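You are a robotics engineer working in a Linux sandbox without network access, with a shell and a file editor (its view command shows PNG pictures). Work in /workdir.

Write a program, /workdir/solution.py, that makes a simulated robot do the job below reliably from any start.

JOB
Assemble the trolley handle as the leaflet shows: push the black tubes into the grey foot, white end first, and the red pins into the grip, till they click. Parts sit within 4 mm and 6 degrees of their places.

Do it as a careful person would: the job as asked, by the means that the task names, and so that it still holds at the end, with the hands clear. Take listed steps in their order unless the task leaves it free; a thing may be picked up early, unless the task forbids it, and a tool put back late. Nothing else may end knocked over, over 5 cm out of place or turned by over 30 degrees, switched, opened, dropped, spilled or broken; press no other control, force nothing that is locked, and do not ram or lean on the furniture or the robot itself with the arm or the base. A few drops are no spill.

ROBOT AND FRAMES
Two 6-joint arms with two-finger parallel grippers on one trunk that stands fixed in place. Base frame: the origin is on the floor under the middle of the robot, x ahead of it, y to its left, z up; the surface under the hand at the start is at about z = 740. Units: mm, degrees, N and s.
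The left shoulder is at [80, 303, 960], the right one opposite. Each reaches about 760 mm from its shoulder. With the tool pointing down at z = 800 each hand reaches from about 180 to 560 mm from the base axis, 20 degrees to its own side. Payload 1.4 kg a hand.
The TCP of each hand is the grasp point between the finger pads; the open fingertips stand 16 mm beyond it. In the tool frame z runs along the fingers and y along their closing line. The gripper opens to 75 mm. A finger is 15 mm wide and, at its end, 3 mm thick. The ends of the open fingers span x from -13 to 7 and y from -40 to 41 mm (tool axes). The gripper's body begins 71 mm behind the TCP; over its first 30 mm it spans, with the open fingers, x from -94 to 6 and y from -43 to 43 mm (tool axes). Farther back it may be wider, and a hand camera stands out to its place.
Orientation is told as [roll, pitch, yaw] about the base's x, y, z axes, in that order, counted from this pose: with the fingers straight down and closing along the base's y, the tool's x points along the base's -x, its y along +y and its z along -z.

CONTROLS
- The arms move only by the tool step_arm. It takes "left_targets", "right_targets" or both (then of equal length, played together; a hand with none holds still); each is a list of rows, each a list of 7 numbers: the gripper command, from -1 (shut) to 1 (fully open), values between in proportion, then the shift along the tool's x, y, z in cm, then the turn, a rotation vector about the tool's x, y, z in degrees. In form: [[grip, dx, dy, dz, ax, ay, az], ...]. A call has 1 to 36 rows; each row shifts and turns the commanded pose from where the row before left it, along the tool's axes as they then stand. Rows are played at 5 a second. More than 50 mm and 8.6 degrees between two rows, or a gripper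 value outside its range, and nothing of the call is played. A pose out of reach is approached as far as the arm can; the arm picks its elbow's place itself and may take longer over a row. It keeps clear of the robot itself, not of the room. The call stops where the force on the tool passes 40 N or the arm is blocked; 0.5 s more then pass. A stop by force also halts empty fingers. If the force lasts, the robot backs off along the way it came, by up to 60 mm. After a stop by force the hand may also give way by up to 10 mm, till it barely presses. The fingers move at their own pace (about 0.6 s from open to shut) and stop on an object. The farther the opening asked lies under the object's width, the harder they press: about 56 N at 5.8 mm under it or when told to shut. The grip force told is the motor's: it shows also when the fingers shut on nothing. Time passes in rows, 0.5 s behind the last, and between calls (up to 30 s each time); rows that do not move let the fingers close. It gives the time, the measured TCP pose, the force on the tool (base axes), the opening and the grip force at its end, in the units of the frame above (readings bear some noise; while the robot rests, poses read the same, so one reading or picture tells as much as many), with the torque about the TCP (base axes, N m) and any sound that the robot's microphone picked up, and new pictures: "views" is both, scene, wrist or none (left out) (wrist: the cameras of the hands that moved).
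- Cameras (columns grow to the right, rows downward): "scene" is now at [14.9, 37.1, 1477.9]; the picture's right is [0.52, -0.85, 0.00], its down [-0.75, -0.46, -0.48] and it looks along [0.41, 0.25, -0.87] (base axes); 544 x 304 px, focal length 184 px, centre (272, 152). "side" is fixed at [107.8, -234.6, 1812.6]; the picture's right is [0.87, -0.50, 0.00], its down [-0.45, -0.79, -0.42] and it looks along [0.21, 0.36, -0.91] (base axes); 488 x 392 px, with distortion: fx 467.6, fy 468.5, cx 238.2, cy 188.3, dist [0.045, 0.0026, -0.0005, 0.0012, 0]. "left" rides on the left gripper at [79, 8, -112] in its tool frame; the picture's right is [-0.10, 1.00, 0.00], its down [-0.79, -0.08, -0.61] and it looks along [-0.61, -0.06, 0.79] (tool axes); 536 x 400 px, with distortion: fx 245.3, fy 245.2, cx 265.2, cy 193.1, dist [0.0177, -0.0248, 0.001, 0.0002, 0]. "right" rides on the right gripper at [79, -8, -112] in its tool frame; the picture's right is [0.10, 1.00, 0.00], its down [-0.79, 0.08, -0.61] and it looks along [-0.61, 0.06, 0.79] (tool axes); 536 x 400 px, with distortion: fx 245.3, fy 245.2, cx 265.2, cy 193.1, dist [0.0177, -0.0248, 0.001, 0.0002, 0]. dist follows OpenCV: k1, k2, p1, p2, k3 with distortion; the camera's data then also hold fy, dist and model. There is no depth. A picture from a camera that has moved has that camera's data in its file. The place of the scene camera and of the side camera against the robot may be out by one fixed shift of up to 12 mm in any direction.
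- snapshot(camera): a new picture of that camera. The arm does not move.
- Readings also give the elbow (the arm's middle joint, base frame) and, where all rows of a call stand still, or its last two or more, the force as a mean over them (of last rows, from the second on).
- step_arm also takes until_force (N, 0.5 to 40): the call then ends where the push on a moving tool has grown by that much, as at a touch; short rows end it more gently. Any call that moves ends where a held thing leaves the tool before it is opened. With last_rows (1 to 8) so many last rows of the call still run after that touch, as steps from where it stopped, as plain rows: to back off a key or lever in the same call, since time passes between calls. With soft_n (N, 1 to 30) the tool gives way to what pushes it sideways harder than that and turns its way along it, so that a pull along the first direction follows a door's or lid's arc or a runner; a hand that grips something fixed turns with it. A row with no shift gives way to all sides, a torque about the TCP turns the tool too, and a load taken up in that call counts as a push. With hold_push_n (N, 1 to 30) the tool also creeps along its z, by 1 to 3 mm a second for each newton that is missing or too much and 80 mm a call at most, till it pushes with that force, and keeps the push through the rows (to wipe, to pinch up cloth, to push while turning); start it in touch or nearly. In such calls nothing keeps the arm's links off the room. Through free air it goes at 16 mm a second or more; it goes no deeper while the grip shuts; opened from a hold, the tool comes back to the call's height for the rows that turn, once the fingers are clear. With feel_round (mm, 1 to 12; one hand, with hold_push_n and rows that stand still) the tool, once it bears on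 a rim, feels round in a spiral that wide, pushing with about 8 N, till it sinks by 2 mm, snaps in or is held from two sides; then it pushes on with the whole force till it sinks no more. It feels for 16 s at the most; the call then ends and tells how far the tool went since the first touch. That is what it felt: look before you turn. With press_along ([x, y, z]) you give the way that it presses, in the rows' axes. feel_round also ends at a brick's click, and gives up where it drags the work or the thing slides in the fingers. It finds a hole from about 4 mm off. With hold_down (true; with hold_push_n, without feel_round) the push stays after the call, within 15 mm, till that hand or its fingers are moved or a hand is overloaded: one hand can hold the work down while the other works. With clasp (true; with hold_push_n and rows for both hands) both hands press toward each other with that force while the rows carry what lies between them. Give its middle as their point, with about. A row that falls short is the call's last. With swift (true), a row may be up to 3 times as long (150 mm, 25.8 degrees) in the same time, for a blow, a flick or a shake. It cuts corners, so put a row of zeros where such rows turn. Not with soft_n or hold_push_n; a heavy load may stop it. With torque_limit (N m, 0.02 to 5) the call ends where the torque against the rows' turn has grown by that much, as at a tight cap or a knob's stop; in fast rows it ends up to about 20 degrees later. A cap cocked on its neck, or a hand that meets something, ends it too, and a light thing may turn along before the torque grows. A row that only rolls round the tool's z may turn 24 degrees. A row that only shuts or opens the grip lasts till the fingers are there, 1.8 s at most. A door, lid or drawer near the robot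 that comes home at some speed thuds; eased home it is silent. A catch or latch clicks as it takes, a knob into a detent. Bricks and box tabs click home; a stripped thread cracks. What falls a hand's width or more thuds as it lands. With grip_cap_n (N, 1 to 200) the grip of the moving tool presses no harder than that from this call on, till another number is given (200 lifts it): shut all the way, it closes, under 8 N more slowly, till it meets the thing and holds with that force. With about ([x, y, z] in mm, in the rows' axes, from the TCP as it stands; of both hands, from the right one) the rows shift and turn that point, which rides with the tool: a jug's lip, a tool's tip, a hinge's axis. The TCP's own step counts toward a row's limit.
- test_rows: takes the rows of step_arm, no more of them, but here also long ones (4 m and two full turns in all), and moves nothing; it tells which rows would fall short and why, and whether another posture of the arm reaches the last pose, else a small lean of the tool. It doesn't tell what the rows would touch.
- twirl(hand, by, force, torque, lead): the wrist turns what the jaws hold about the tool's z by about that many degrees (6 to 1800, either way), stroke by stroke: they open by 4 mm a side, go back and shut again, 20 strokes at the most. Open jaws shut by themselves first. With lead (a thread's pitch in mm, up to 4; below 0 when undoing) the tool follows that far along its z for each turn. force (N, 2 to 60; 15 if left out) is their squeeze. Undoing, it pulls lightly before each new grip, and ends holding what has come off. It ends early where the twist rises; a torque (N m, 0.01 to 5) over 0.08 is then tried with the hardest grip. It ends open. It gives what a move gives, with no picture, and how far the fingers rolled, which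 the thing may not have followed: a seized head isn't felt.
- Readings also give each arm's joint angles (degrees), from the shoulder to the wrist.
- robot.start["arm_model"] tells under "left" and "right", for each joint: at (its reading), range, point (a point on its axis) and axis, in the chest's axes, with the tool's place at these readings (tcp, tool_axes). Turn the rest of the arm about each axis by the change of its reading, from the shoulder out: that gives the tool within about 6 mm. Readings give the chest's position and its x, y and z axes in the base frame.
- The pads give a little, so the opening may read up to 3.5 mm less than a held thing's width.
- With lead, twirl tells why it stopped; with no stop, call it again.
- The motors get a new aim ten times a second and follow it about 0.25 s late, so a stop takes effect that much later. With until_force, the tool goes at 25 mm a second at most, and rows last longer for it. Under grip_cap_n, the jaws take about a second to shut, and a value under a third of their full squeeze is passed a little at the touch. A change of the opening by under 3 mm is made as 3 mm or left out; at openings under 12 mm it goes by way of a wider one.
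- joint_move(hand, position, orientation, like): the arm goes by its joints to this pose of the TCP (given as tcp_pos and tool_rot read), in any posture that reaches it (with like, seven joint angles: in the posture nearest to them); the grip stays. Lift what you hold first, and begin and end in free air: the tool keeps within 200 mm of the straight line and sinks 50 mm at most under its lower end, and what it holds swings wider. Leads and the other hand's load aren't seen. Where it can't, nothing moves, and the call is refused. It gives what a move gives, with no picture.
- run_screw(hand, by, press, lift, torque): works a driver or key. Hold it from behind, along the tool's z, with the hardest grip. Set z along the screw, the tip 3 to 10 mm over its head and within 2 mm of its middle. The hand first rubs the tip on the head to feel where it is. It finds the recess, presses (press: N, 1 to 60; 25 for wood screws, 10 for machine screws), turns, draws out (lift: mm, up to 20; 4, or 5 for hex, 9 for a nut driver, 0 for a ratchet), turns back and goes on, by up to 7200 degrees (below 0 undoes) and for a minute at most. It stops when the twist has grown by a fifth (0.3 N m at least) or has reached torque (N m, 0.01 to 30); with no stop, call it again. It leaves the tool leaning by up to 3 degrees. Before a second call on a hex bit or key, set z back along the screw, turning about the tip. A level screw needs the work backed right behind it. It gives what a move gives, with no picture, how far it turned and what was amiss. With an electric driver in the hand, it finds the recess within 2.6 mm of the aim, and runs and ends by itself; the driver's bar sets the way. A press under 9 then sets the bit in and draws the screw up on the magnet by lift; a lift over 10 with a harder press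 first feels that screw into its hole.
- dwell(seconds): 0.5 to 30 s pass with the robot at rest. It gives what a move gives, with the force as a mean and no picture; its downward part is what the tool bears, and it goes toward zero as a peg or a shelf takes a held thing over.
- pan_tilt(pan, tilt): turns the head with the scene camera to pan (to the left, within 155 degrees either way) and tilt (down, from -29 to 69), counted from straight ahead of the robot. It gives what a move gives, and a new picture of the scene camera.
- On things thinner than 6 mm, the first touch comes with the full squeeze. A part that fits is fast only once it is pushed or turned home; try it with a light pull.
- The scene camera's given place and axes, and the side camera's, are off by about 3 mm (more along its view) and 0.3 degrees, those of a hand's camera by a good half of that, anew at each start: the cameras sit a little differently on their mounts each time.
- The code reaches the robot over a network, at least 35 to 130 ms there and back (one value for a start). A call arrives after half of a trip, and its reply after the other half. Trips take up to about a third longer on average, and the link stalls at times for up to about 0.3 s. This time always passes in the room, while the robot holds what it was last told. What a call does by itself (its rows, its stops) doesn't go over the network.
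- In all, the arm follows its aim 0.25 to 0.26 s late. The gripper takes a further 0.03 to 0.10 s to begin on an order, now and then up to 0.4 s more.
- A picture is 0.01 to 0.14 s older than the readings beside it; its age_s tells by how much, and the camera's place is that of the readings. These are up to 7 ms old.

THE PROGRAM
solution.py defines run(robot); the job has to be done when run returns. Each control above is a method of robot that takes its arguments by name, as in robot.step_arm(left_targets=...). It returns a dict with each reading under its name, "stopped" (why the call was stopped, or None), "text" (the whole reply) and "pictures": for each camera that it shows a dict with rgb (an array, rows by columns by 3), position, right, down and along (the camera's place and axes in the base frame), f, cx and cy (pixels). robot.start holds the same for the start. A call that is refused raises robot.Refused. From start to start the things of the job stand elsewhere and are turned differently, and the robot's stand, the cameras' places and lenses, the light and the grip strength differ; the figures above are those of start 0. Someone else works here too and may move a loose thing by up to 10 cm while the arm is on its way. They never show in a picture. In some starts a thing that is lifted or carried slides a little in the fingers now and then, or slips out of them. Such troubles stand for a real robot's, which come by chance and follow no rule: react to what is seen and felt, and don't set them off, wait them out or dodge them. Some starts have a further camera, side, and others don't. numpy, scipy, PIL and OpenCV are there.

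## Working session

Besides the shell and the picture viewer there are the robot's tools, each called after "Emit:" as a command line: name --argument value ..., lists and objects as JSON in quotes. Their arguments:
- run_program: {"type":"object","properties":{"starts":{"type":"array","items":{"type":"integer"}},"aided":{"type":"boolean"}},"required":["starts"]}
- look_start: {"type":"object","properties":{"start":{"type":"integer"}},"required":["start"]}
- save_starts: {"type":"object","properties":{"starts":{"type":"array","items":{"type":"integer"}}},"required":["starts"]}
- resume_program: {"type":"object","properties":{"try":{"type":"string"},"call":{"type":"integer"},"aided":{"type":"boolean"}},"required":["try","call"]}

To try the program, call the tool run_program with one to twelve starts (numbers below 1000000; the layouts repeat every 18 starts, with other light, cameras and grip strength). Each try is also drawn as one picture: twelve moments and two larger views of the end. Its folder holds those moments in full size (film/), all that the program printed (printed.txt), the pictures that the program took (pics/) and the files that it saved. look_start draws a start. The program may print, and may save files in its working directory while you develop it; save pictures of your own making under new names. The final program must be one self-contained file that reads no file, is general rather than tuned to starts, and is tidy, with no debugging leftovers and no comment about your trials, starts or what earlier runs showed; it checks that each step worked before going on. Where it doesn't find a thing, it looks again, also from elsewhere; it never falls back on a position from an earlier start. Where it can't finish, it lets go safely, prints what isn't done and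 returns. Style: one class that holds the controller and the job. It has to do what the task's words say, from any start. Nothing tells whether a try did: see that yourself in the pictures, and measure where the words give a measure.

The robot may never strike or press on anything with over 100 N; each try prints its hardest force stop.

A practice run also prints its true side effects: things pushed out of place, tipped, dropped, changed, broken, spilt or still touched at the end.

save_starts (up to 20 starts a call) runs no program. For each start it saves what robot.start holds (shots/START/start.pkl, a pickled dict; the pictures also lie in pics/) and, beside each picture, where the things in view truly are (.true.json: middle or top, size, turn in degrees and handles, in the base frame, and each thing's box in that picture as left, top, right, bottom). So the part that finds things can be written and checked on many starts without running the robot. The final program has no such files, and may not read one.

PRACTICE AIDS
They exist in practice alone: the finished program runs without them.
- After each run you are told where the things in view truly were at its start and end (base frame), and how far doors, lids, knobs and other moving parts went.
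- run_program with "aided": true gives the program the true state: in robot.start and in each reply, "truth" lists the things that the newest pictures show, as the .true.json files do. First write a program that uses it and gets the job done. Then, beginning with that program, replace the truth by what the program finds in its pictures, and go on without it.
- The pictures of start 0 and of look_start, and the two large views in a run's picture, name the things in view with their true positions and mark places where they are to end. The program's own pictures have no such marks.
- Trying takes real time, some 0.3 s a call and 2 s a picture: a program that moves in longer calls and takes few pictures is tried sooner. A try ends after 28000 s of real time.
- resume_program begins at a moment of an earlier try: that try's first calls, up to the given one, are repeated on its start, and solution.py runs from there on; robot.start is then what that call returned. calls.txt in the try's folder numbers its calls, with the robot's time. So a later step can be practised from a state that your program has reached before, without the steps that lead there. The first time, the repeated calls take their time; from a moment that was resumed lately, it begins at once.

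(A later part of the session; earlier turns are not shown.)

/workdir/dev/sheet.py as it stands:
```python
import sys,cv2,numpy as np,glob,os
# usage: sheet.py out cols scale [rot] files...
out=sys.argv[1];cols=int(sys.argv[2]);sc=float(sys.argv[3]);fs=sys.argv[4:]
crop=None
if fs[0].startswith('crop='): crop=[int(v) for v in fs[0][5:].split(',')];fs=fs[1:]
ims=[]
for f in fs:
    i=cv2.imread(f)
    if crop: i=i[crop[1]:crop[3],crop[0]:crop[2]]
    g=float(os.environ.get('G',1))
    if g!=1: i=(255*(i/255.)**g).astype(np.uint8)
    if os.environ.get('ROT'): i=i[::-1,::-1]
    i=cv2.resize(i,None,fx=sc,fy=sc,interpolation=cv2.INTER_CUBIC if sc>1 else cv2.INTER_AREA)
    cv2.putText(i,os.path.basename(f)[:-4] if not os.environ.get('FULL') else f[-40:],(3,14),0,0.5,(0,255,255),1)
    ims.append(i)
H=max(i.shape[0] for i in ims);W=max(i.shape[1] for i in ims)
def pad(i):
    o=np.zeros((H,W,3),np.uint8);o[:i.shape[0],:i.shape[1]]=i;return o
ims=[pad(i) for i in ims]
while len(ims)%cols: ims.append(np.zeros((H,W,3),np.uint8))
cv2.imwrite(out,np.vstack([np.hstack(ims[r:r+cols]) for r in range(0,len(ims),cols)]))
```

View /workdir/tmp/a.png

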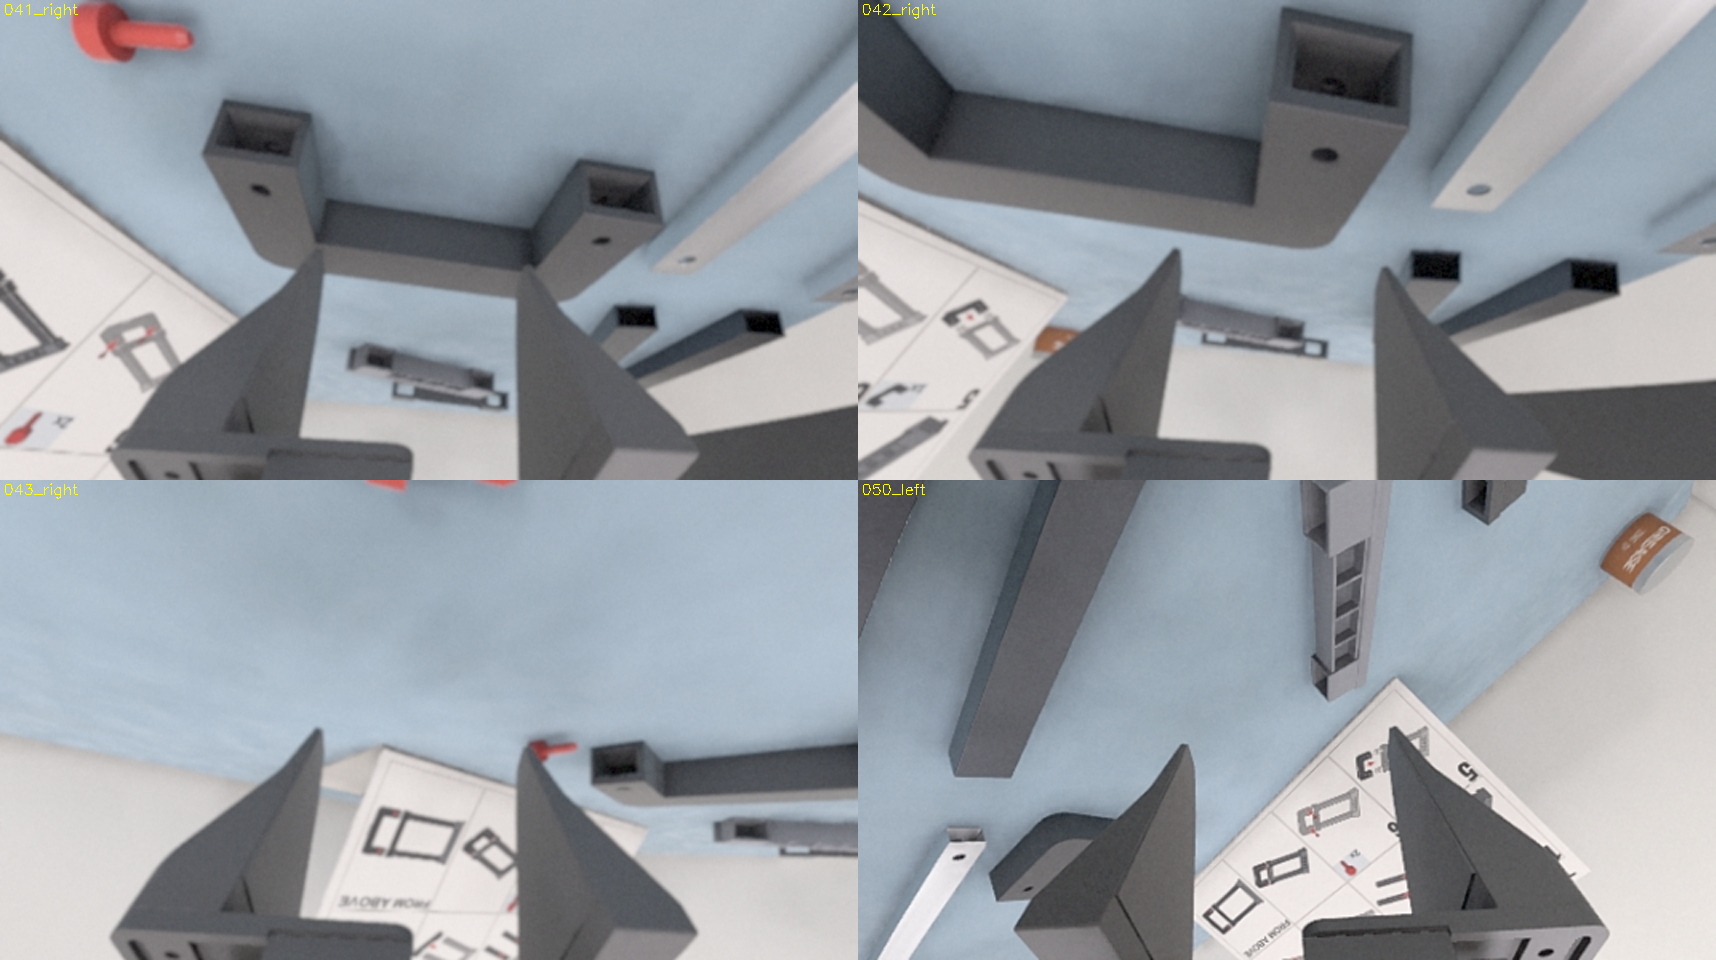

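View /workdir/runs/005_start0/film.png

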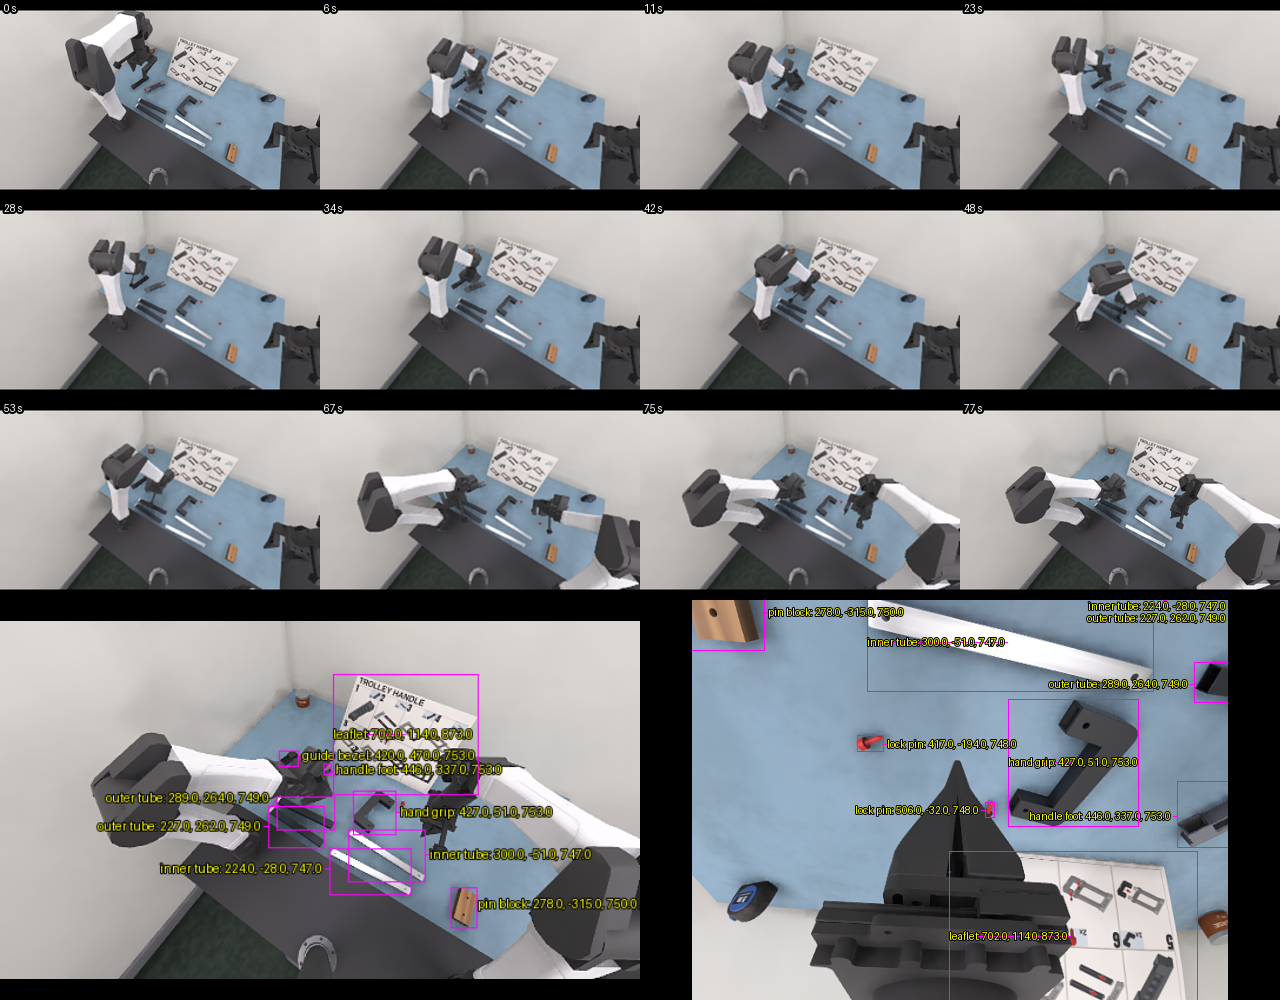

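```bash
cd /workdir; P=runs/005_start0/pics; python3 - <<'E'
import cv2,numpy as np
P='runs/005_start0/pics/'
def c(f,x0,y0,x1,y1,s,g=0.7):
    i=cv2.imread(P+f)[y0:y1,x0:x1]
    i=(255*(i/255.)**g).astype(np.uint8)
    i=cv2.resize(i,None,fx=s,fy=s,interpolation=cv2.INTER_CUBIC)
    return cv2.normalize(i,None,0,255,cv2.NORM_MINMAX)
a=c('005_left.png',0,0,450,180,3.6);b=c('011_left.png',20,0,470,180,3.6);d=c('014_left.png',30,30,480,140,3.6,0.5)
cv2.imwrite('tmp/a.png',np.vstack([a,b,d]))
E
```

```text
(no output)
```

View /workdir/tmp/a.png

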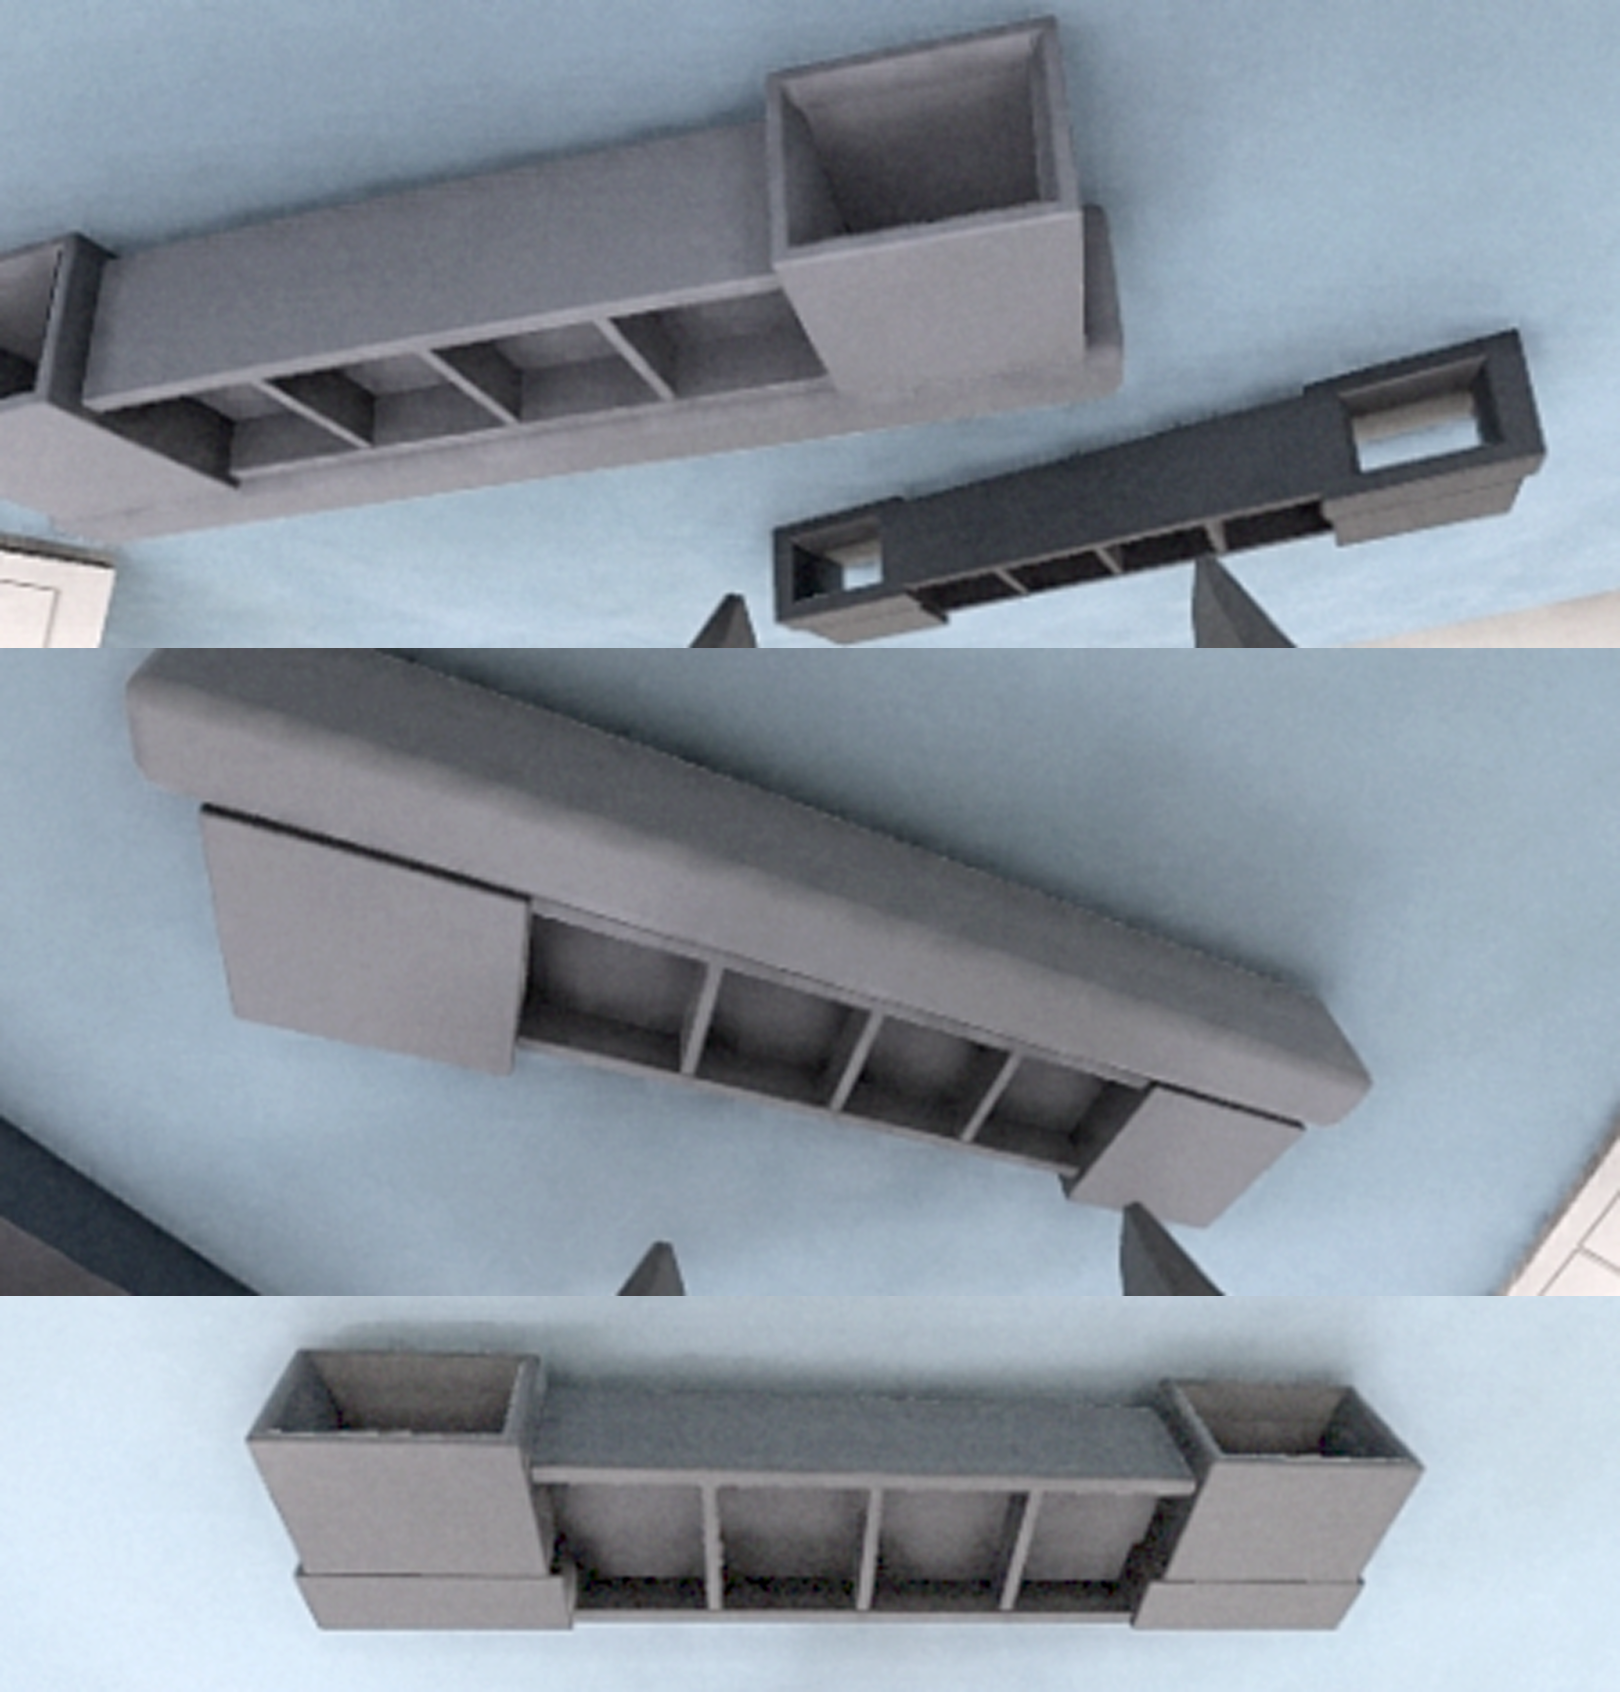

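```bash
cd /workdir; cat > dev/geo.py <<'E'
import time
from types import SimpleNamespace as NS

import cv2
import numpy as np
from scipy.spatial import ConvexHull
from scipy.spatial.transform import Rotation

TABLE = 740.0
HANDS = ('left', 'right')
SIDE = {'left': 1.0, 'right': -1.0}
DOWN = np.diag([-1.0, 1.0, -1.0, 1.0])
JOINT_LOW = np.array([-100.0, -60.0, 6.0, -83.0, 8.0, -112.0])
JOINT_HIGH = np.array([100.0, 112.0, 169.0, 83.0, 172.0, 112.0])


def shift(x=0.0, y=0.0, z=0.0):
    T = np.eye(4)
    T[:3, 3] = x, y, z
    return T


def turn(axis, degrees):
    c, s = np.cos(np.radians(degrees)), np.sin(np.radians(degrees))
    i, j = {'x': (1, 2), 'y': (2, 0), 'z': (0, 1)}[axis]
    T = np.eye(4)
    T[i, i] = T[j, j] = c
    T[i, j], T[j, i] = -s, s
    return T


def inv(T):
    out = np.eye(4)
    out[:3, :3] = T[:3, :3].T
    out[:3, 3] = -T[:3, :3].T @ T[:3, 3]
    return out


def apply(T, points):
    return np.asarray(points, float) @ T[:3, :3].T + T[:3, 3]


def from_twist(v):
    """Shift in mm and rotation vector in degrees as a transform."""
    T = shift(*v[:3])
    T[:3, :3] = cv2.Rodrigues(np.radians(np.asarray(v[3:], float)))[0]
    return T


def to_twist(T):
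    return np.r_[T[:3, 3], np.degrees(Rotation.from_matrix(T[:3, :3]).as_rotvec())]


def flat(x, y, z, yaw):
    return shift(x, y, z) @ turn('z', yaw)


def yaw_of(T):
    return np.degrees(np.arctan2(T[1, 0], T[0, 0]))


def wrap(angle, period=360.0):
    return (angle + period / 2) % period - period / 2


def joint_frames(hand, q):
    """Frames behind each of the six joints, then that of the TCP."""
    s = SIDE[hand]
    steps = (shift(60, 300 * s, 959.65) @ turn('z', -s * q[0]), shift(20.1, 0, 0) @ turn('y', q[1]),
             shift(0, 0, 264) @ turn('y', q[2]), shift(-60, 0, 244.9) @ turn('y', q[3]),
             shift(0, 0, 73.6) @ turn('x', -s * (q[4] - 90)), turn('z', -s * q[5]), shift(44.05, 0, 166.5))
    frames = [steps[0]]
    for step in steps[1:]:
        frames.append(frames[-1] @ step)
    return frames


def forward(hand, q):
    return joint_frames(hand, q)[-1]


def jacobian(hand, frames):
    """Base-frame shift of the TCP and turn of the tool for one radian of each joint."""
    s = SIDE[hand]
    axes = np.array([f[:3, k] * g for f, k, g in zip(frames, (2, 1, 1, 1, 0, 2), (-s, 1, 1, 1, -s, -s))])
    levers = frames[-1][:3, 3] - np.array([f[:3, 3] for f in frames[:6]])
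    return np.vstack([np.cross(axes, levers).T, axes.T])


def inverse(hand, T):
    """Joint angles for a TCP pose, and the degrees left to the nearest limit (negative: out of reach)."""
    s = SIDE[hand]
    w = T[:3, 3] - T[:3, :3] @ (44.05, 0, 166.5) - (60, 300 * s, 959.65)
    swing = np.degrees(np.arctan2(w[1], w[0]))
    R = turn('z', -swing)[:3, :3] @ T[:3, :3]
    pitch = np.arctan2(R[0, 2], R[2, 2]) % (2 * np.pi)
    lean = -np.arcsin(np.clip(R[1, 2], -1, 1))
    roll = np.arctan2(R[1, 0], R[1, 1])
    r = np.hypot(w[0], w[1]) - 20.1 - 73.6 * np.sin(pitch)
    z = w[2] - 73.6 * np.cos(pitch)
    fore, crook = np.hypot(60, 244.9), np.arctan2(60, 244.9)
    c = (r * r + z * z - 264 ** 2 - fore ** 2) / (2 * 264 * fore)
    bend = np.arccos(np.clip(c, -1, 1))
    upper = np.arctan2(r, z) - np.arctan2(fore * np.sin(bend), 264 + fore * np.cos(bend))
    q = np.degrees([0, upper, bend + crook, pitch - upper - bend - crook, np.pi / 2 - s * lean, -s * roll])
    q[0] = -s * swing
    spare = min((q - JOINT_LOW).min(), (JOINT_HIGH - q).min(), np.degrees(bend) - 12 - 100 * max(c - 1, 0))
    return q, spare
E
cat > dev/mot0.py <<'E'
import pickle
np.set_printoptions(precision=1, suppress=True, linewidth=200)
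def tool(x, y, z, yaw=0, tilt=0): return flat(x, y, z, yaw) @ turn('y', -tilt) @ DOWN
class X:
    def __init__(s, robot):
        s.r = robot; s.last = robot.start
        s.cmd = {h: s.pose(h) for h in HANDS}
        s.grip = {'left': 1., 'right': 1.}
        s.log = [dict(robot.start, cmd=dict(s.cmd), tag='start')]; s.tag = ''
    def pose(s, h):
        T = shift(*s.last[h + '_tcp_pos']); T[:3, :3] = Rotation.from_euler('xyz', s.last[h + '_tool_rot'], degrees=True).as_matrix()
        return T @ DOWN
    def q(s, h): return np.delete(s.last[h + '_joint angles'], 2)
    def path(s, h, way, views='none', grip=None, **kw):
        if grip is not None: s.grip[h] = grip
        rows = []; T = s.cmd[h]
        for W in way:
            v = to_twist(inv(T) @ W); rows.append([s.grip[h], *(v[:3] / 10), *v[3:]]); T = W
        rows = [[float(a) for a in r] for r in rows]
        for i in range(0, len(rows), 36):
            s.last = s.r.step_arm(**{h + '_targets': rows[i:i + 36]}, views=views if i + 36 >= len(rows) else 'none', **kw)
        s.cmd[h] = T
        if s.last['stopped'] or 'out of reach' in s.last['text']:
            print('RESET', [l for l in s.last['text'].split('\n') if 'reach' in l or 'stop' in l]); s.cmd[h] = s.pose(h)
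        s.log.append(dict(s.last, cmd=dict(s.cmd), tag=s.tag, hand=h))
        return s.last
    def go(s, h, T, step=35, ang=7, hold=0, n=None, **kw):
        A = s.cmd[h]
        q0, _ = inverse(h, A); q1, sp = inverse(h, T)
        if sp < 0: print('unreachable', q1, sp); return None
        v = to_twist(inv(A) @ T)
        n = n or max(1, int(np.ceil(max(np.linalg.norm(v[:3]) / step, np.linalg.norm(v[3:]) / ang, abs(q1 - q0).max() / ang))))
        way = []
        for i in range(1, n + 1):
            W = forward(h, q0 + (q1 - q0) * i / n); W[:3, 3] = A[:3, 3] + (T[:3, 3] - A[:3, 3]) * i / n
            way.append(W)
        return s.path(h, way + [T] * hold, **kw)
    def show(s, h):
        qc = inverse(h, s.cmd[h])[0]
        print(s.tag, f"{s.last['clock']:.1f}", h, 'cmd', s.cmd[h][:3, 3], 'err', s.pose(h)[:3, 3] - s.cmd[h][:3, 3], 'dq', np.round(inverse(h, s.pose(h))[0] - qc, 2).tolist(), 'F', s.last[h + '_ft_force'], 'w', s.last[h + '_gripper_width'], s.last['stopped'] or '')
    def save(s): pickle.dump(s.log, open('log.pkl', 'wb'))
E
cat dev/geo.py dev/mot0.py - > solution.py <<'E'
def run(robot):
    x = X(robot)
    th = robot.start['truth']
    rng = np.random.default_rng(int(abs(th[0]['centre'][0])))
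    x.go('left', tool(260, 480, 980)); x.go('right', tool(260, -480, 980))
    x.last = robot.pan_tilt(pan=0, tilt=58); x.log.append(dict(x.last, cmd=dict(x.cmd), tag='scene'))
    th = x.last['truth']
    for h in HANDS:
        s = SIDE[h]
        ts = [t for t in th if t['name'] not in ('leaflet', 'lock pin', 'pin block') and t['centre'][1] * s > -130 and t['centre'][0] < 560]
        views = []
        while len(views) < 22:
            t = ts[len(views) % len(ts)]
            c = np.array(t['centre'], float)
            if 'tube' in t['name']: c[1] += rng.choice([-1, 1]) * 90
            R = tool(0, 0, 0, rng.uniform(-120, 120), rng.uniform(-15, 30)) @ turn('x', rng.uniform(-10, 10))
            a = np.radians(37.6 - 18)
            cam = c - R[:3, :3] @ [-np.sin(a), 0, np.cos(a)] * rng.uniform(150, 300)
            R[:3, 3] = cam - R[:3, :3] @ [79, 8 * s, -112]
            if R[2, 3] < 810 or R[0, 3] > 500 or R[0, 3] < 260 or inverse(h, R)[1] < 5: continue
            views.append(R)
        views.sort(key=lambda T: inverse(h, T)[0][5] + rng.uniform(-30, 30))
        x.tag = 'view'
        for T in views: x.go(h, T, views='wrist')
        x.go(h, tool(260, 480 * s, 980))
    x.tag = 'fric'
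    h = 'right'
    T = tool(400, -400, 830); x.go(h, T); x.show(h)
    for ax in (1, 2):
        for d in [1] * 10 + [-1] * 14:
            v = np.zeros(3); v[ax] = d; T = shift(*v) @ T; x.go(h, T); x.show(h)
    x.tag = 'dwell'
    x.go(h, T, hold=10); x.show(h)
    x.save()
E
```

```text
(no output)
```

Emit:
run_program --starts '[0,13,15]' --aided true

```text
start 0: the program ran to its end; ended at 152 s after 99 calls; force stops 0; side effects: none; picture: runs/006_start0/film.png
truly, at the start (base frame, mm): handle foot middle [447.0, 342.0, 753.0], turned -30.0 degrees; guide bezel middle [420.0, 470.0, 753.0], turned -15.0 degrees; inner tube middle [224.0, -28.0, 747.0], turned 4.0 degrees; inner tube middle [300.0, -51.0, 747.0], turned -4.0 degrees; hand grip middle [427.0, 50.0, 753.0], turned 79.0 degrees; outer tube middle [232.0, 252.0, 749.0], turned -1.0 degrees; outer tube middle [289.0, 264.0, 749.0], turned 4.0 degrees; lock pin middle [417.0, -194.0, 748.0], turned -60.0 degrees; lock pin middle [506.0, -32.0, 748.0], turned -4.0 degrees; pin block middle [278.0, -315.0, 750.0], turned -90.0 degrees
truly, at the end (base frame, mm): handle foot middle [447.0, 342.0, 753.0], turned -30.0 degrees; guide bezel middle [420.0, 470.0, 753.0], turned -15.0 degrees; inner tube middle [224.0, -28.0, 747.0], turned 4.0 degrees; inner tube middle [300.0, -51.0, 747.0], turned -4.0 degrees; hand grip middle [427.0, 50.0, 753.0], turned 79.0 degrees; outer tube middle [232.0, 252.0, 749.0], turned -1.0 degrees; outer tube middle [289.0, 264.0, 749.0], turned 4.0 degrees; lock pin middle [417.0, -194.0, 748.0], turned -60.0 degrees; lock pin middle [506.0, -32.0, 748.0], turned -4.0 degrees; pin block middle [278.0, -315.0, 750.0], turned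 -90.0 degrees; tape measure middle [790.0, -450.0, 773.0], turned -65.0 degrees
.36] F [-0.7, 0.8, -1.0] w 75.0 
fric 135.7 right cmd [ 400. -404.  837.] err [-0.7  1.2 -1.4] dq [0.08, 0.05, 0.29, -0.21, -0.07, 0.38] F [-0.9, 0.3, -0.4] w 75.0 
fric 136.5 right cmd [ 400. -404.  838.] err [-0.9  1.  -1.1] dq [0.04, -0.01, 0.31, -0.18, -0.07, 0.34] F [0.8, 1.3, -0.9] w 75.0 
fric 137.3 right cmd [ 400. -404.  839.] err [-1.1  1.2 -2. ] dq [0.03, 0.13, 0.32, -0.21, -0.14, 0.33] F [-0.4, 0.4, -0.5] w 75.0 
fric 138.1 right cmd [ 400. -404.  840.] err [-0.5  0.9 -1.7] dq [0.01, 0.24, 0.07, -0.07, -0.14, 0.31] F [-2.0, 0.2, -1.0] w 75.0 
fric 138.9 right cmd [ 400. -404.  839.] err [-0.3  1.  -0.7] dq [0.04, 0.18, -0.09, 0.15, -0.14, 0.34] F [0.1, 0.0, -0.7] w 75.0 
fric 139.7 right cmd [ 400. -404.  838.] err [-0.3  1.   0.2] dq [0.04, 0.1, -0.18, 0.32, -0.14, 0.34] F [0.1, -0.5, -0.8] w 75.0 
fric 140.4 right cmd [ 400. -404.  837.] err [-0.1  1.   1.1] dq [0.04, 0.06, -0.34, 0.52, -0.14, 0.34] F [-0.4, 0.5, -0.2] w 75.0 
fric 141.2 right cmd [ 400. -404.  836.] err [0.2 1.1 1.9] dq [0.1, -0.07, -0.35, 0.53, -0.07, 0.4] F [0.5, 0.3, 0.4] w 75.0 
fric 142.0 right cmd [ 400. -404.  835.] err [1.  0.7 2.7] dq [0.04, -0.23, -0.34, 0.4, -0.15, 0.34] F [0.8, 0.6, 0.8] w 75.0 
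fric 142.8 right cmd [ 400. -404.  834.] err [1.8 0.2 3.3] dq [0.03, -0.21, -0.53, 0.45, -0.08, 0.33] F [0.0, 0.4, 0.7] w 75.0 
fric 143.6 right cmd [ 400. -404.  833.] err [1.7 0.2 4.3] dq [0.03, -0.32, -0.6, 0.63, -0.08, 0.33] F [0.3, 0.2, 0.7] w 75.0 
fric 144.4 right cmd [ 400. -404.  832.] err [1.9 0.5 4.7] dq [0.06, -0.51, -0.42, 0.45, -0.13, 0.36] F [0.2, 0.0, 1.0] w 75.0 
fric 145.2 right cmd [ 400. -404.  831.] err [2.2 0.7 5.4] dq [0.1, -0.53, -0.56, 0.61, -0.13, 0.31] F [1.1, -0.8, 1.2] w 75.0 
fric 146.0 right cmd [ 400. -404.  830.] err [2.5 0.2 6. ] dq [0.08, -0.62, -0.59, 0.61, -0.06, 0.28] F [0.0, -0.4, 0.1] w 75.0 
fric 146.8 right cmd [ 400. -404.  829.] err [1.4 0.4 5.3] dq [0.03, -0.67, -0.31, 0.5, -0.13, 0.23] F [-1.9, 0.9, 0.1] w 75.0 
fric 147.6 right cmd [ 400. -404.  828.] err [1.6 0.3 5.2] dq [0.03, -0.53, -0.5, 0.65, -0.1, 0.33] F [-0.2, -1.0, -0.6] w 75.0 
fric 148.3 right cmd [ 400. -404.  827.] err [1.7 0.2 5.2] dq [0.01, -0.6, -0.41, 0.53, -0.13, 0.31] F [0.2, 0.0, -0.1] w 75.0 
fric 149.1 right cmd [ 400. -404.  826.] err [ 2.7 -0.3  5.8] dq [-0.01, -0.63, -0.54, 0.47, -0.08, 0.29] F [1.1, -0.5, 0.8] w 75.0 
dwell 151.9 right cmd [ 400. -404.  826.] err [ 2.5 -0.1  5.6] dq [0.02, -0.58, -0.56, 0.54, -0.06, 0.32] F [-0.3, -0.5, 0.4] w 75.0

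start 13: the program ran to its end; ended at 160 s after 99 calls; force stops 0; side effects: none; picture: runs/006_start13/film.png
truly, at the start (base frame, mm): handle foot middle [510.0, 347.0, 753.0], turned 33.0 degrees; guide bezel middle [508.0, 532.0, 753.0], turned -24.0 degrees; inner tube middle [284.0, -30.0, 747.0], turned 3.0 degrees; inner tube middle [351.0, -61.0, 747.0], turned -9.0 degrees; hand grip middle [547.0, -85.0, 753.0], turned -79.0 degrees; outer tube middle [277.0, 335.0, 749.0], turned -1.0 degrees; outer tube middle [356.0, 329.0, 749.0], turned -15.0 degrees; lock pin middle [443.0, 8.0, 748.0], turned 64.0 degrees; lock pin middle [450.0, -252.0, 748.0], turned 175.0 degrees; pin block middle [328.0, -265.0, 750.0], turned -90.0 degrees
truly, at the end (base frame, mm): handle foot middle [510.0, 347.0, 753.0], turned 33.0 degrees; guide bezel middle [508.0, 532.0, 753.0], turned -24.0 degrees; inner tube middle [284.0, -30.0, 747.0], turned 3.0 degrees; inner tube middle [351.0, -61.0, 747.0], turned -9.0 degrees; hand grip middle [547.0, -85.0, 753.0], turned -79.0 degrees; outer tube middle [277.0, 335.0, 749.0], turned -1.0 degrees; outer tube middle [356.0, 329.0, 749.0], turned -15.0 degrees; lock pin middle [443.0, 8.0, 748.0], turned 64.0 degrees; lock pin middle [450.0, -252.0, 748.0], turned 175.0 degrees; pin block middle [328.0, -265.0, 750.0], turned -90.0 degrees; tape measure middle [840.0, -400.0, 773.0], turned -65.0 degrees
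 0.0, 0.46] F [-0.8, 0.7, -0.1] w 75.0 
fric 143.8 right cmd [ 400. -404.  837.] err [-0.3  2.1 -2.6] dq [0.27, 0.16, 0.4, -0.47, 0.03, 0.47] F [-1.2, -0.1, 0.3] w 75.0 
fric 144.5 right cmd [ 400. -404.  838.] err [-0.8  1.9 -2.9] dq [0.19, 0.21, 0.41, -0.41, -0.05, 0.39] F [-1.1, 0.1, -0.9] w 75.0 
fric 145.3 right cmd [ 400. -404.  839.] err [-0.8  1.8 -3.9] dq [0.18, 0.3, 0.51, -0.59, -0.05, 0.38] F [-1.2, 0.7, -0.6] w 75.0 
fric 146.1 right cmd [ 400. -404.  840.] err [-0.8  1.7 -4.1] dq [0.17, 0.32, 0.53, -0.63, -0.05, 0.37] F [-0.9, 1.2, 0.3] w 75.0 
fric 146.8 right cmd [ 400. -404.  839.] err [-0.3  2.  -3.4] dq [0.23, 0.25, 0.45, -0.58, -0.07, 0.33] F [-2.0, 0.0, -0.6] w 75.0 
fric 147.6 right cmd [ 400. -404.  838.] err [-0.3  1.7 -2.3] dq [0.17, 0.18, 0.3, -0.36, -0.07, 0.37] F [0.8, 0.1, -0.4] w 75.0 
fric 148.4 right cmd [ 400. -404.  837.] err [-0.3  1.7 -1.2] dq [0.21, 0.06, 0.22, -0.18, 0.03, 0.41] F [-0.6, -1.0, 0.2] w 75.0 
fric 149.2 right cmd [ 400. -404.  836.] err [-0.1  1.4 -0.3] dq [0.17, -0.06, 0.17, -0.11, 0.0, 0.37] F [-0.1, 0.6, -0.2] w 75.0 
fric 149.9 right cmd [ 400. -404.  835.] err [-0.1  1.5  0.7] dq [0.18, -0.15, 0.08, 0.08, 0.0, 0.38] F [0.0, 0.1, 0.5] w 75.0 
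fric 150.7 right cmd [ 400. -404.  834.] err [0.6 1.3 1.4] dq [0.17, -0.16, -0.11, 0.17, -0.03, 0.37] F [0.6, 0.2, 0.7] w 75.0 
fric 151.5 right cmd [ 400. -404.  833.] err [1.  1.3 1.9] dq [0.18, -0.22, -0.16, 0.18, -0.05, 0.38] F [0.1, 0.7, 0.1] w 75.0 
fric 152.2 right cmd [ 400. -404.  832.] err [1.3 0.9 2.7] dq [0.16, -0.32, -0.2, 0.21, 0.02, 0.36] F [1.0, -0.8, 0.5] w 75.0 
fric 153.0 right cmd [ 400. -404.  831.] err [2.1 0.9 3.6] dq [0.18, -0.34, -0.42, 0.34, -0.01, 0.38] F [-0.4, 0.0, -0.1] w 75.0 
fric 153.8 right cmd [ 400. -404.  830.] err [1.7 0.9 2.9] dq [0.15, -0.44, -0.09, 0.03, -0.03, 0.35] F [0.4, -0.2, 1.6] w 75.0 
fric 154.5 right cmd [ 400. -404.  829.] err [1.8 0.9 3.6] dq [0.15, -0.57, -0.07, 0.03, -0.06, 0.35] F [0.0, 0.0, 1.2] w 75.0 
fric 155.3 right cmd [ 400. -404.  828.] err [1.8 0.7 4.5] dq [0.12, -0.65, -0.17, 0.21, -0.06, 0.32] F [-1.4, 1.0, 1.6] w 75.0 
fric 156.1 right cmd [ 400. -404.  827.] err [2.3 0.6 4. ] dq [0.15, -0.61, -0.12, 0.01, 0.01, 0.35] F [-0.1, 0.3, 0.1] w 75.0 
fric 156.8 right cmd [ 400. -404.  826.] err [2.5 0.6 4.2] dq [0.13, -0.49, -0.36, 0.24, -0.06, 0.33] F [-0.2, 0.3, 0.3] w 75.0 
dwell 159.6 right cmd [ 400. -404.  826.] err [2.3 0.6 4.1] dq [0.12, -0.52, -0.29, 0.2, -0.06, 0.32] F [1.0, 0.8, 0.7] w 75.0

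start 15: the program ran to its end; ended at 162 s after 99 calls; force stops 0; side effects: none; picture: runs/006_start15/film.png
truly, at the start (base frame, mm): handle foot middle [428.0, 387.0, 753.0], turned -32.0 degrees; guide bezel middle [426.0, 530.0, 753.0], turned 2.0 degrees; inner tube middle [256.0, 17.0, 747.0], turned -5.0 degrees; inner tube middle [313.0, -43.0, 747.0], turned -1.0 degrees; hand grip middle [416.0, 110.0, 753.0], turned 21.0 degrees; outer tube middle [253.0, 312.0, 749.0], turned -3.0 degrees; outer tube middle [306.0, 340.0, 749.0], turned 3.0 degrees; lock pin middle [362.0, -189.0, 748.0], turned -67.0 degrees; lock pin middle [418.0, -309.0, 748.0], turned 136.0 degrees; pin block middle [278.0, -265.0, 750.0], turned -90.0 degrees; leaflet middle [673.0, 33.0, 873.0], turned -77.0 degrees
truly, at the end (base frame, mm): handle foot middle [428.0, 387.0, 753.0], turned -32.0 degrees; guide bezel middle [426.0, 530.0, 753.0], turned 2.0 degrees; inner tube middle [256.0, 17.0, 747.0], turned -5.0 degrees; inner tube middle [313.0, -43.0, 747.0], turned -1.0 degrees; hand grip middle [416.0, 110.0, 753.0], turned 21.0 degrees; outer tube middle [253.0, 312.0, 749.0], turned -3.0 degrees; outer tube middle [306.0, 340.0, 749.0], turned 3.0 degrees; lock pin middle [362.0, -189.0, 748.0], turned -67.0 degrees; lock pin middle [418.0, -309.0, 748.0], turned 136.0 degrees; pin block middle [278.0, -265.0, 750.0], turned -90.0 degrees; tape measure middle [790.0, -400.0, 773.0], turned -65.0 degrees
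0 
fric 145.3 right cmd [ 400. -404.  837.] err [-1.1  2.4 -2.6] dq [-0.03, 0.16, 0.4, -0.26, -0.75, 0.07] F [-0.3, -0.7, -0.8] w 75.0 
fric 146.1 right cmd [ 400. -404.  838.] err [-1.4  2.7 -2.3] dq [-0.02, 0.26, 0.21, 0.05, -0.79, 0.08] F [-0.3, 0.7, -1.5] w 75.0 
fric 146.9 right cmd [ 400. -404.  839.] err [-1.9  2.7 -2.9] dq [-0.03, 0.3, 0.31, 0.01, -0.76, 0.07] F [-0.6, 1.1, -1.0] w 75.0 
fric 147.7 right cmd [ 400. -404.  840.] err [-1.8  2.7 -3.9] dq [-0.02, 0.41, 0.38, -0.17, -0.76, 0.08] F [-1.3, 0.2, -0.6] w 75.0 
fric 148.5 right cmd [ 400. -404.  839.] err [-1.8  2.6 -2.8] dq [-0.04, 0.32, 0.26, 0.04, -0.76, 0.06] F [-0.4, 0.4, -1.4] w 75.0 
fric 149.3 right cmd [ 400. -404.  838.] err [-1.7  2.7 -2. ] dq [-0.02, 0.26, 0.15, 0.21, -0.77, 0.08] F [-1.1, 0.5, -1.0] w 75.0 
fric 150.2 right cmd [ 400. -404.  837.] err [-1.5  1.9 -0.9] dq [-0.13, 0.16, 0.03, 0.34, -0.79, -0.04] F [0.3, -0.1, -0.6] w 75.0 
fric 151.0 right cmd [ 400. -404.  836.] err [-1.6  2.   0.1] dq [-0.12, 0.04, -0.03, 0.51, -0.79, -0.03] F [0.0, 0.2, 0.2] w 75.0 
fric 151.8 right cmd [ 400. -404.  835.] err [-1.3  1.9  0.9] dq [-0.13, 0.04, -0.22, 0.71, -0.79, -0.03] F [-0.1, 0.3, -0.1] w 75.0 
fric 152.6 right cmd [ 400. -404.  834.] err [-0.7  1.9  1.6] dq [-0.07, -0.02, -0.32, 0.74, -0.72, 0.02] F [0.3, -0.4, 0.6] w 75.0 
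fric 153.4 right cmd [ 400. -404.  833.] err [0.2 1.4 2.3] dq [-0.14, -0.15, -0.34, 0.6, -0.8, -0.04] F [-0.2, 0.0, -0.2] w 75.0 
fric 154.2 right cmd [ 400. -404.  832.] err [0.8 1.6 3.2] dq [-0.06, -0.24, -0.44, 0.67, -0.73, 0.04] F [-0.7, 1.3, 0.2] w 75.0 
fric 155.1 right cmd [ 400. -404.  831.] err [1.5 0.7 3.6] dq [-0.18, -0.27, -0.53, 0.6, -0.78, -0.08] F [-0.1, 0.7, -0.4] w 75.0 
fric 155.9 right cmd [ 400. -404.  830.] err [1.7 0.7 4.6] dq [-0.15, -0.43, -0.53, 0.64, -0.71, -0.05] F [0.7, 0.1, 0.9] w 75.0 
fric 156.7 right cmd [ 400. -404.  829.] err [2.1 0.8 4.6] dq [-0.12, -0.37, -0.64, 0.68, -0.71, -0.02] F [0.4, -0.5, 0.1] w 75.0 
fric 157.5 right cmd [ 400. -404.  828.] err [2.3 0.9 4.3] dq [-0.1, -0.31, -0.66, 0.64, -0.71, 0.0] F [0.7, -0.3, 0.9] w 75.0 
fric 158.3 right cmd [ 400. -404.  827.] err [1.7 1.  4.5] dq [-0.1, -0.45, -0.48, 0.6, -0.71, -0.01] F [0.1, -1.0, 0.3] w 75.0 
fric 159.1 right cmd [ 400. -404.  826.] err [1.8 0.8 4.9] dq [-0.13, -0.46, -0.56, 0.7, -0.71, -0.03] F [-0.7, -0.1, 1.0] w 75.0 
dwell 161.9 right cmd [ 400. -404.  826.] err [1.7 0.8 4.7] dq [-0.12, -0.37, -0.64, 0.78, -0.68, -0.02] F [-0.8, 0.5, 0.4] w 75.0
```

```bash
cd /workdir; ls dev runs
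grep fric runs/006_start0/printed.txt | head -26 | cut -c1-130
```

```text
dev:
base0.py
fitkin.py
geo.py
mot0.py
sheet.py

runs:
002_start1
003_start17
004_start0
005_start0
006_start0
006_start13
006_start15
fric 111.2 right cmd [ 400. -400.  830.] err [-3.  -0.4  3.6] dq [-0.2, -0.78, 0.4, 0.5, -0.07, -0.2] F [-3.0, 1.3, 0.2] w 75.0 
fric 112.0 right cmd [ 400. -399.  830.] err [-2.9 -1.2  3.6] dq [-0.32, -0.81, 0.43, 0.41, -0.1, -0.32] F [-1.7, -0.2, -0.1] w 75
fric 112.8 right cmd [ 400. -398.  830.] err [-2.6 -0.9  3.5] dq [-0.26, -0.76, 0.37, 0.41, -0.1, -0.26] F [-1.4, 0.6, -0.5] w 75.
fric 113.6 right cmd [ 400. -397.  830.] err [-2.  -0.6  3.5] dq [-0.2, -0.66, 0.21, 0.48, -0.1, -0.2] F [-0.8, 0.4, 1.0] w 75.0 
fric 114.3 right cmd [ 400. -396.  830.] err [-1.8 -0.6  3.3] dq [-0.19, -0.61, 0.17, 0.46, -0.1, -0.19] F [-1.4, -0.2, -0.1] w 75
fric 115.2 right cmd [ 400. -395.  830.] err [-1.8 -1.6  3.3] dq [-0.33, -0.56, 0.09, 0.49, -0.1, -0.33] F [-0.5, 0.3, 0.5] w 75.0
fric 115.9 right cmd [ 400. -394.  830.] err [-1.6 -1.5  3.4] dq [-0.31, -0.53, 0.02, 0.53, -0.1, -0.31] F [-0.9, 0.3, -0.2] w 75.
fric 116.7 right cmd [ 400. -393.  830.] err [-1.5 -1.6  3.5] dq [-0.35, -0.5, -0.05, 0.6, -0.19, -0.45] F [-1.0, -0.3, -0.2] w 75
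fric 117.5 right cmd [ 400. -392.  830.] err [-1.1 -1.3  3.5] dq [-0.29, -0.44, -0.15, 0.64, -0.19, -0.39] F [-1.9, -0.4, 0.6] w 7
fric 118.3 right cmd [ 400. -391.  830.] err [-0.4 -0.8  3.5] dq [-0.16, -0.35, -0.3, 0.68, -0.1, -0.26] F [0.9, -1.3, 0.0] w 75.0
fric 119.1 right cmd [ 400. -390.  830.] err [-0.3 -0.8  3.5] dq [-0.16, -0.33, -0.34, 0.69, -0.1, -0.16] F [0.6, -1.5, -0.1] w 75
fric 119.9 right cmd [ 400. -391.  830.] err [-0.4 -0.1  3.5] dq [-0.07, -0.38, -0.25, 0.66, -0.1, -0.07] F [-0.4, 0.2, 0.1] w 75.
fric 120.7 right cmd [ 400. -392.  830.] err [-0.6 -0.1  3.4] dq [-0.09, -0.41, -0.19, 0.62, -0.1, 0.01] F [-0.6, 0.2, 0.3] w 75.0
fric 121.5 right cmd [ 400. -393.  830.] err [-0.6  0.9  3.4] dq [0.05, -0.45, -0.11, 0.59, -0.1, 0.15] F [-0.4, 0.4, 0.4] w 75.0 
fric 122.3 right cmd [ 400. -394.  830.] err [-0.7  1.5  3.4] dq [0.12, -0.5, -0.04, 0.56, -0.1, 0.32] F [-1.4, 0.0, 0.7] w 75.0 
fric 123.0 right cmd [ 400. -395.  830.] err [-0.7  2.2  3.4] dq [0.22, -0.53, 0.02, 0.54, -0.1, 0.42] F [-0.7, 0.7, 0.6] w 75.0 
fric 123.8 right cmd [ 400. -396.  830.] err [-0.9  2.   3.3] dq [0.19, -0.55, 0.08, 0.5, -0.1, 0.39] F [-3.6, 1.5, 0.2] w 75.0 
fric 124.6 right cmd [ 400. -397.  830.] err [-1.1  1.9  3.4] dq [0.15, -0.59, 0.12, 0.5, -0.1, 0.45] F [-1.8, -0.3, 0.3] w 75.0 
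fric 125.4 right cmd [ 400. -398.  830.] err [-0.8  2.2  3.1] dq [0.21, -0.61, 0.21, 0.33, -0.12, 0.41] F [-1.8, 1.2, 0.8] w 75.0 
fric 126.2 right cmd [ 400. -399.  830.] err [-1.   2.2  3.3] dq [0.19, -0.67, 0.25, 0.35, -0.12, 0.49] F [-0.8, 1.1, -0.1] w 75.0
fric 127.0 right cmd [ 400. -400.  830.] err [-1.3  1.9  3.1] dq [0.14, -0.69, 0.34, 0.28, -0.12, 0.44] F [-1.5, 0.5, 0.4] w 75.0 
fric 127.8 right cmd [ 400. -401.  830.] err [-0.9  2.   2.9] dq [0.16, -0.6, 0.24, 0.29, -0.12, 0.46] F [-2.0, 1.0, 0.6] w 75.0 
fric 128.6 right cmd [ 400. -402.  830.] err [-0.6  1.7  2.6] dq [0.13, -0.5, 0.15, 0.28, -0.12, 0.43] F [-1.4, 0.9, 0.8] w 75.0 
fric 129.4 right cmd [ 400. -403.  830.] err [-0.8  1.4  2.8] dq [0.08, -0.54, 0.17, 0.3, -0.12, 0.38] F [-1.7, 0.7, -0.4] w 75.0 
fric 130.2 right cmd [ 400. -404.  830.] err [-1.1  1.2  2.7] dq [0.04, -0.58, 0.26, 0.25, -0.12, 0.34] F [-0.8, 0.9, -0.3] w 75.0
fric 131.0 right cmd [ 400. -404.  831.] err [-0.4  1.2  2.3] dq [0.06, -0.49, 0.2, 0.13, -0.15, 0.36] F [-2.9, 0.5, 0.7] w 75.0 
```

```bash
cd /workdir; python3 - <<'E'
import cv2,numpy as np,pickle
out=[]
for st,idx in ((0,[5,30]),(13,[8,33]),(15,[12,40])):
    L=pickle.load(open(f'runs/006_start{st}/log.pkl','rb'))
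    V=[l for l in L if l['tag']=='view' and l['pictures']]
    for i in idx:
        im=list(V[i]['pictures'].values())[0]['rgb'][:300]
        f=np.log(cv2.GaussianBlur(im.astype(np.float32),(0,0),0.7)+8)
        c=f[...,2]-f[...,0]
        out.append(np.hstack([im[...,::-1],cv2.applyColorMap(np.clip((c+0.2)*300,0,255).astype(np.uint8),cv2.COLORMAP_TURBO)]))
cv2.imwrite('tmp/a.png',cv2.resize(np.vstack([np.hstack(out[2*i:2*i+2]) for i in range(3)]),None,fx=.85,fy=.85,interpolation=cv2.INTER_AREA))
E
```

```text
(no output)
```

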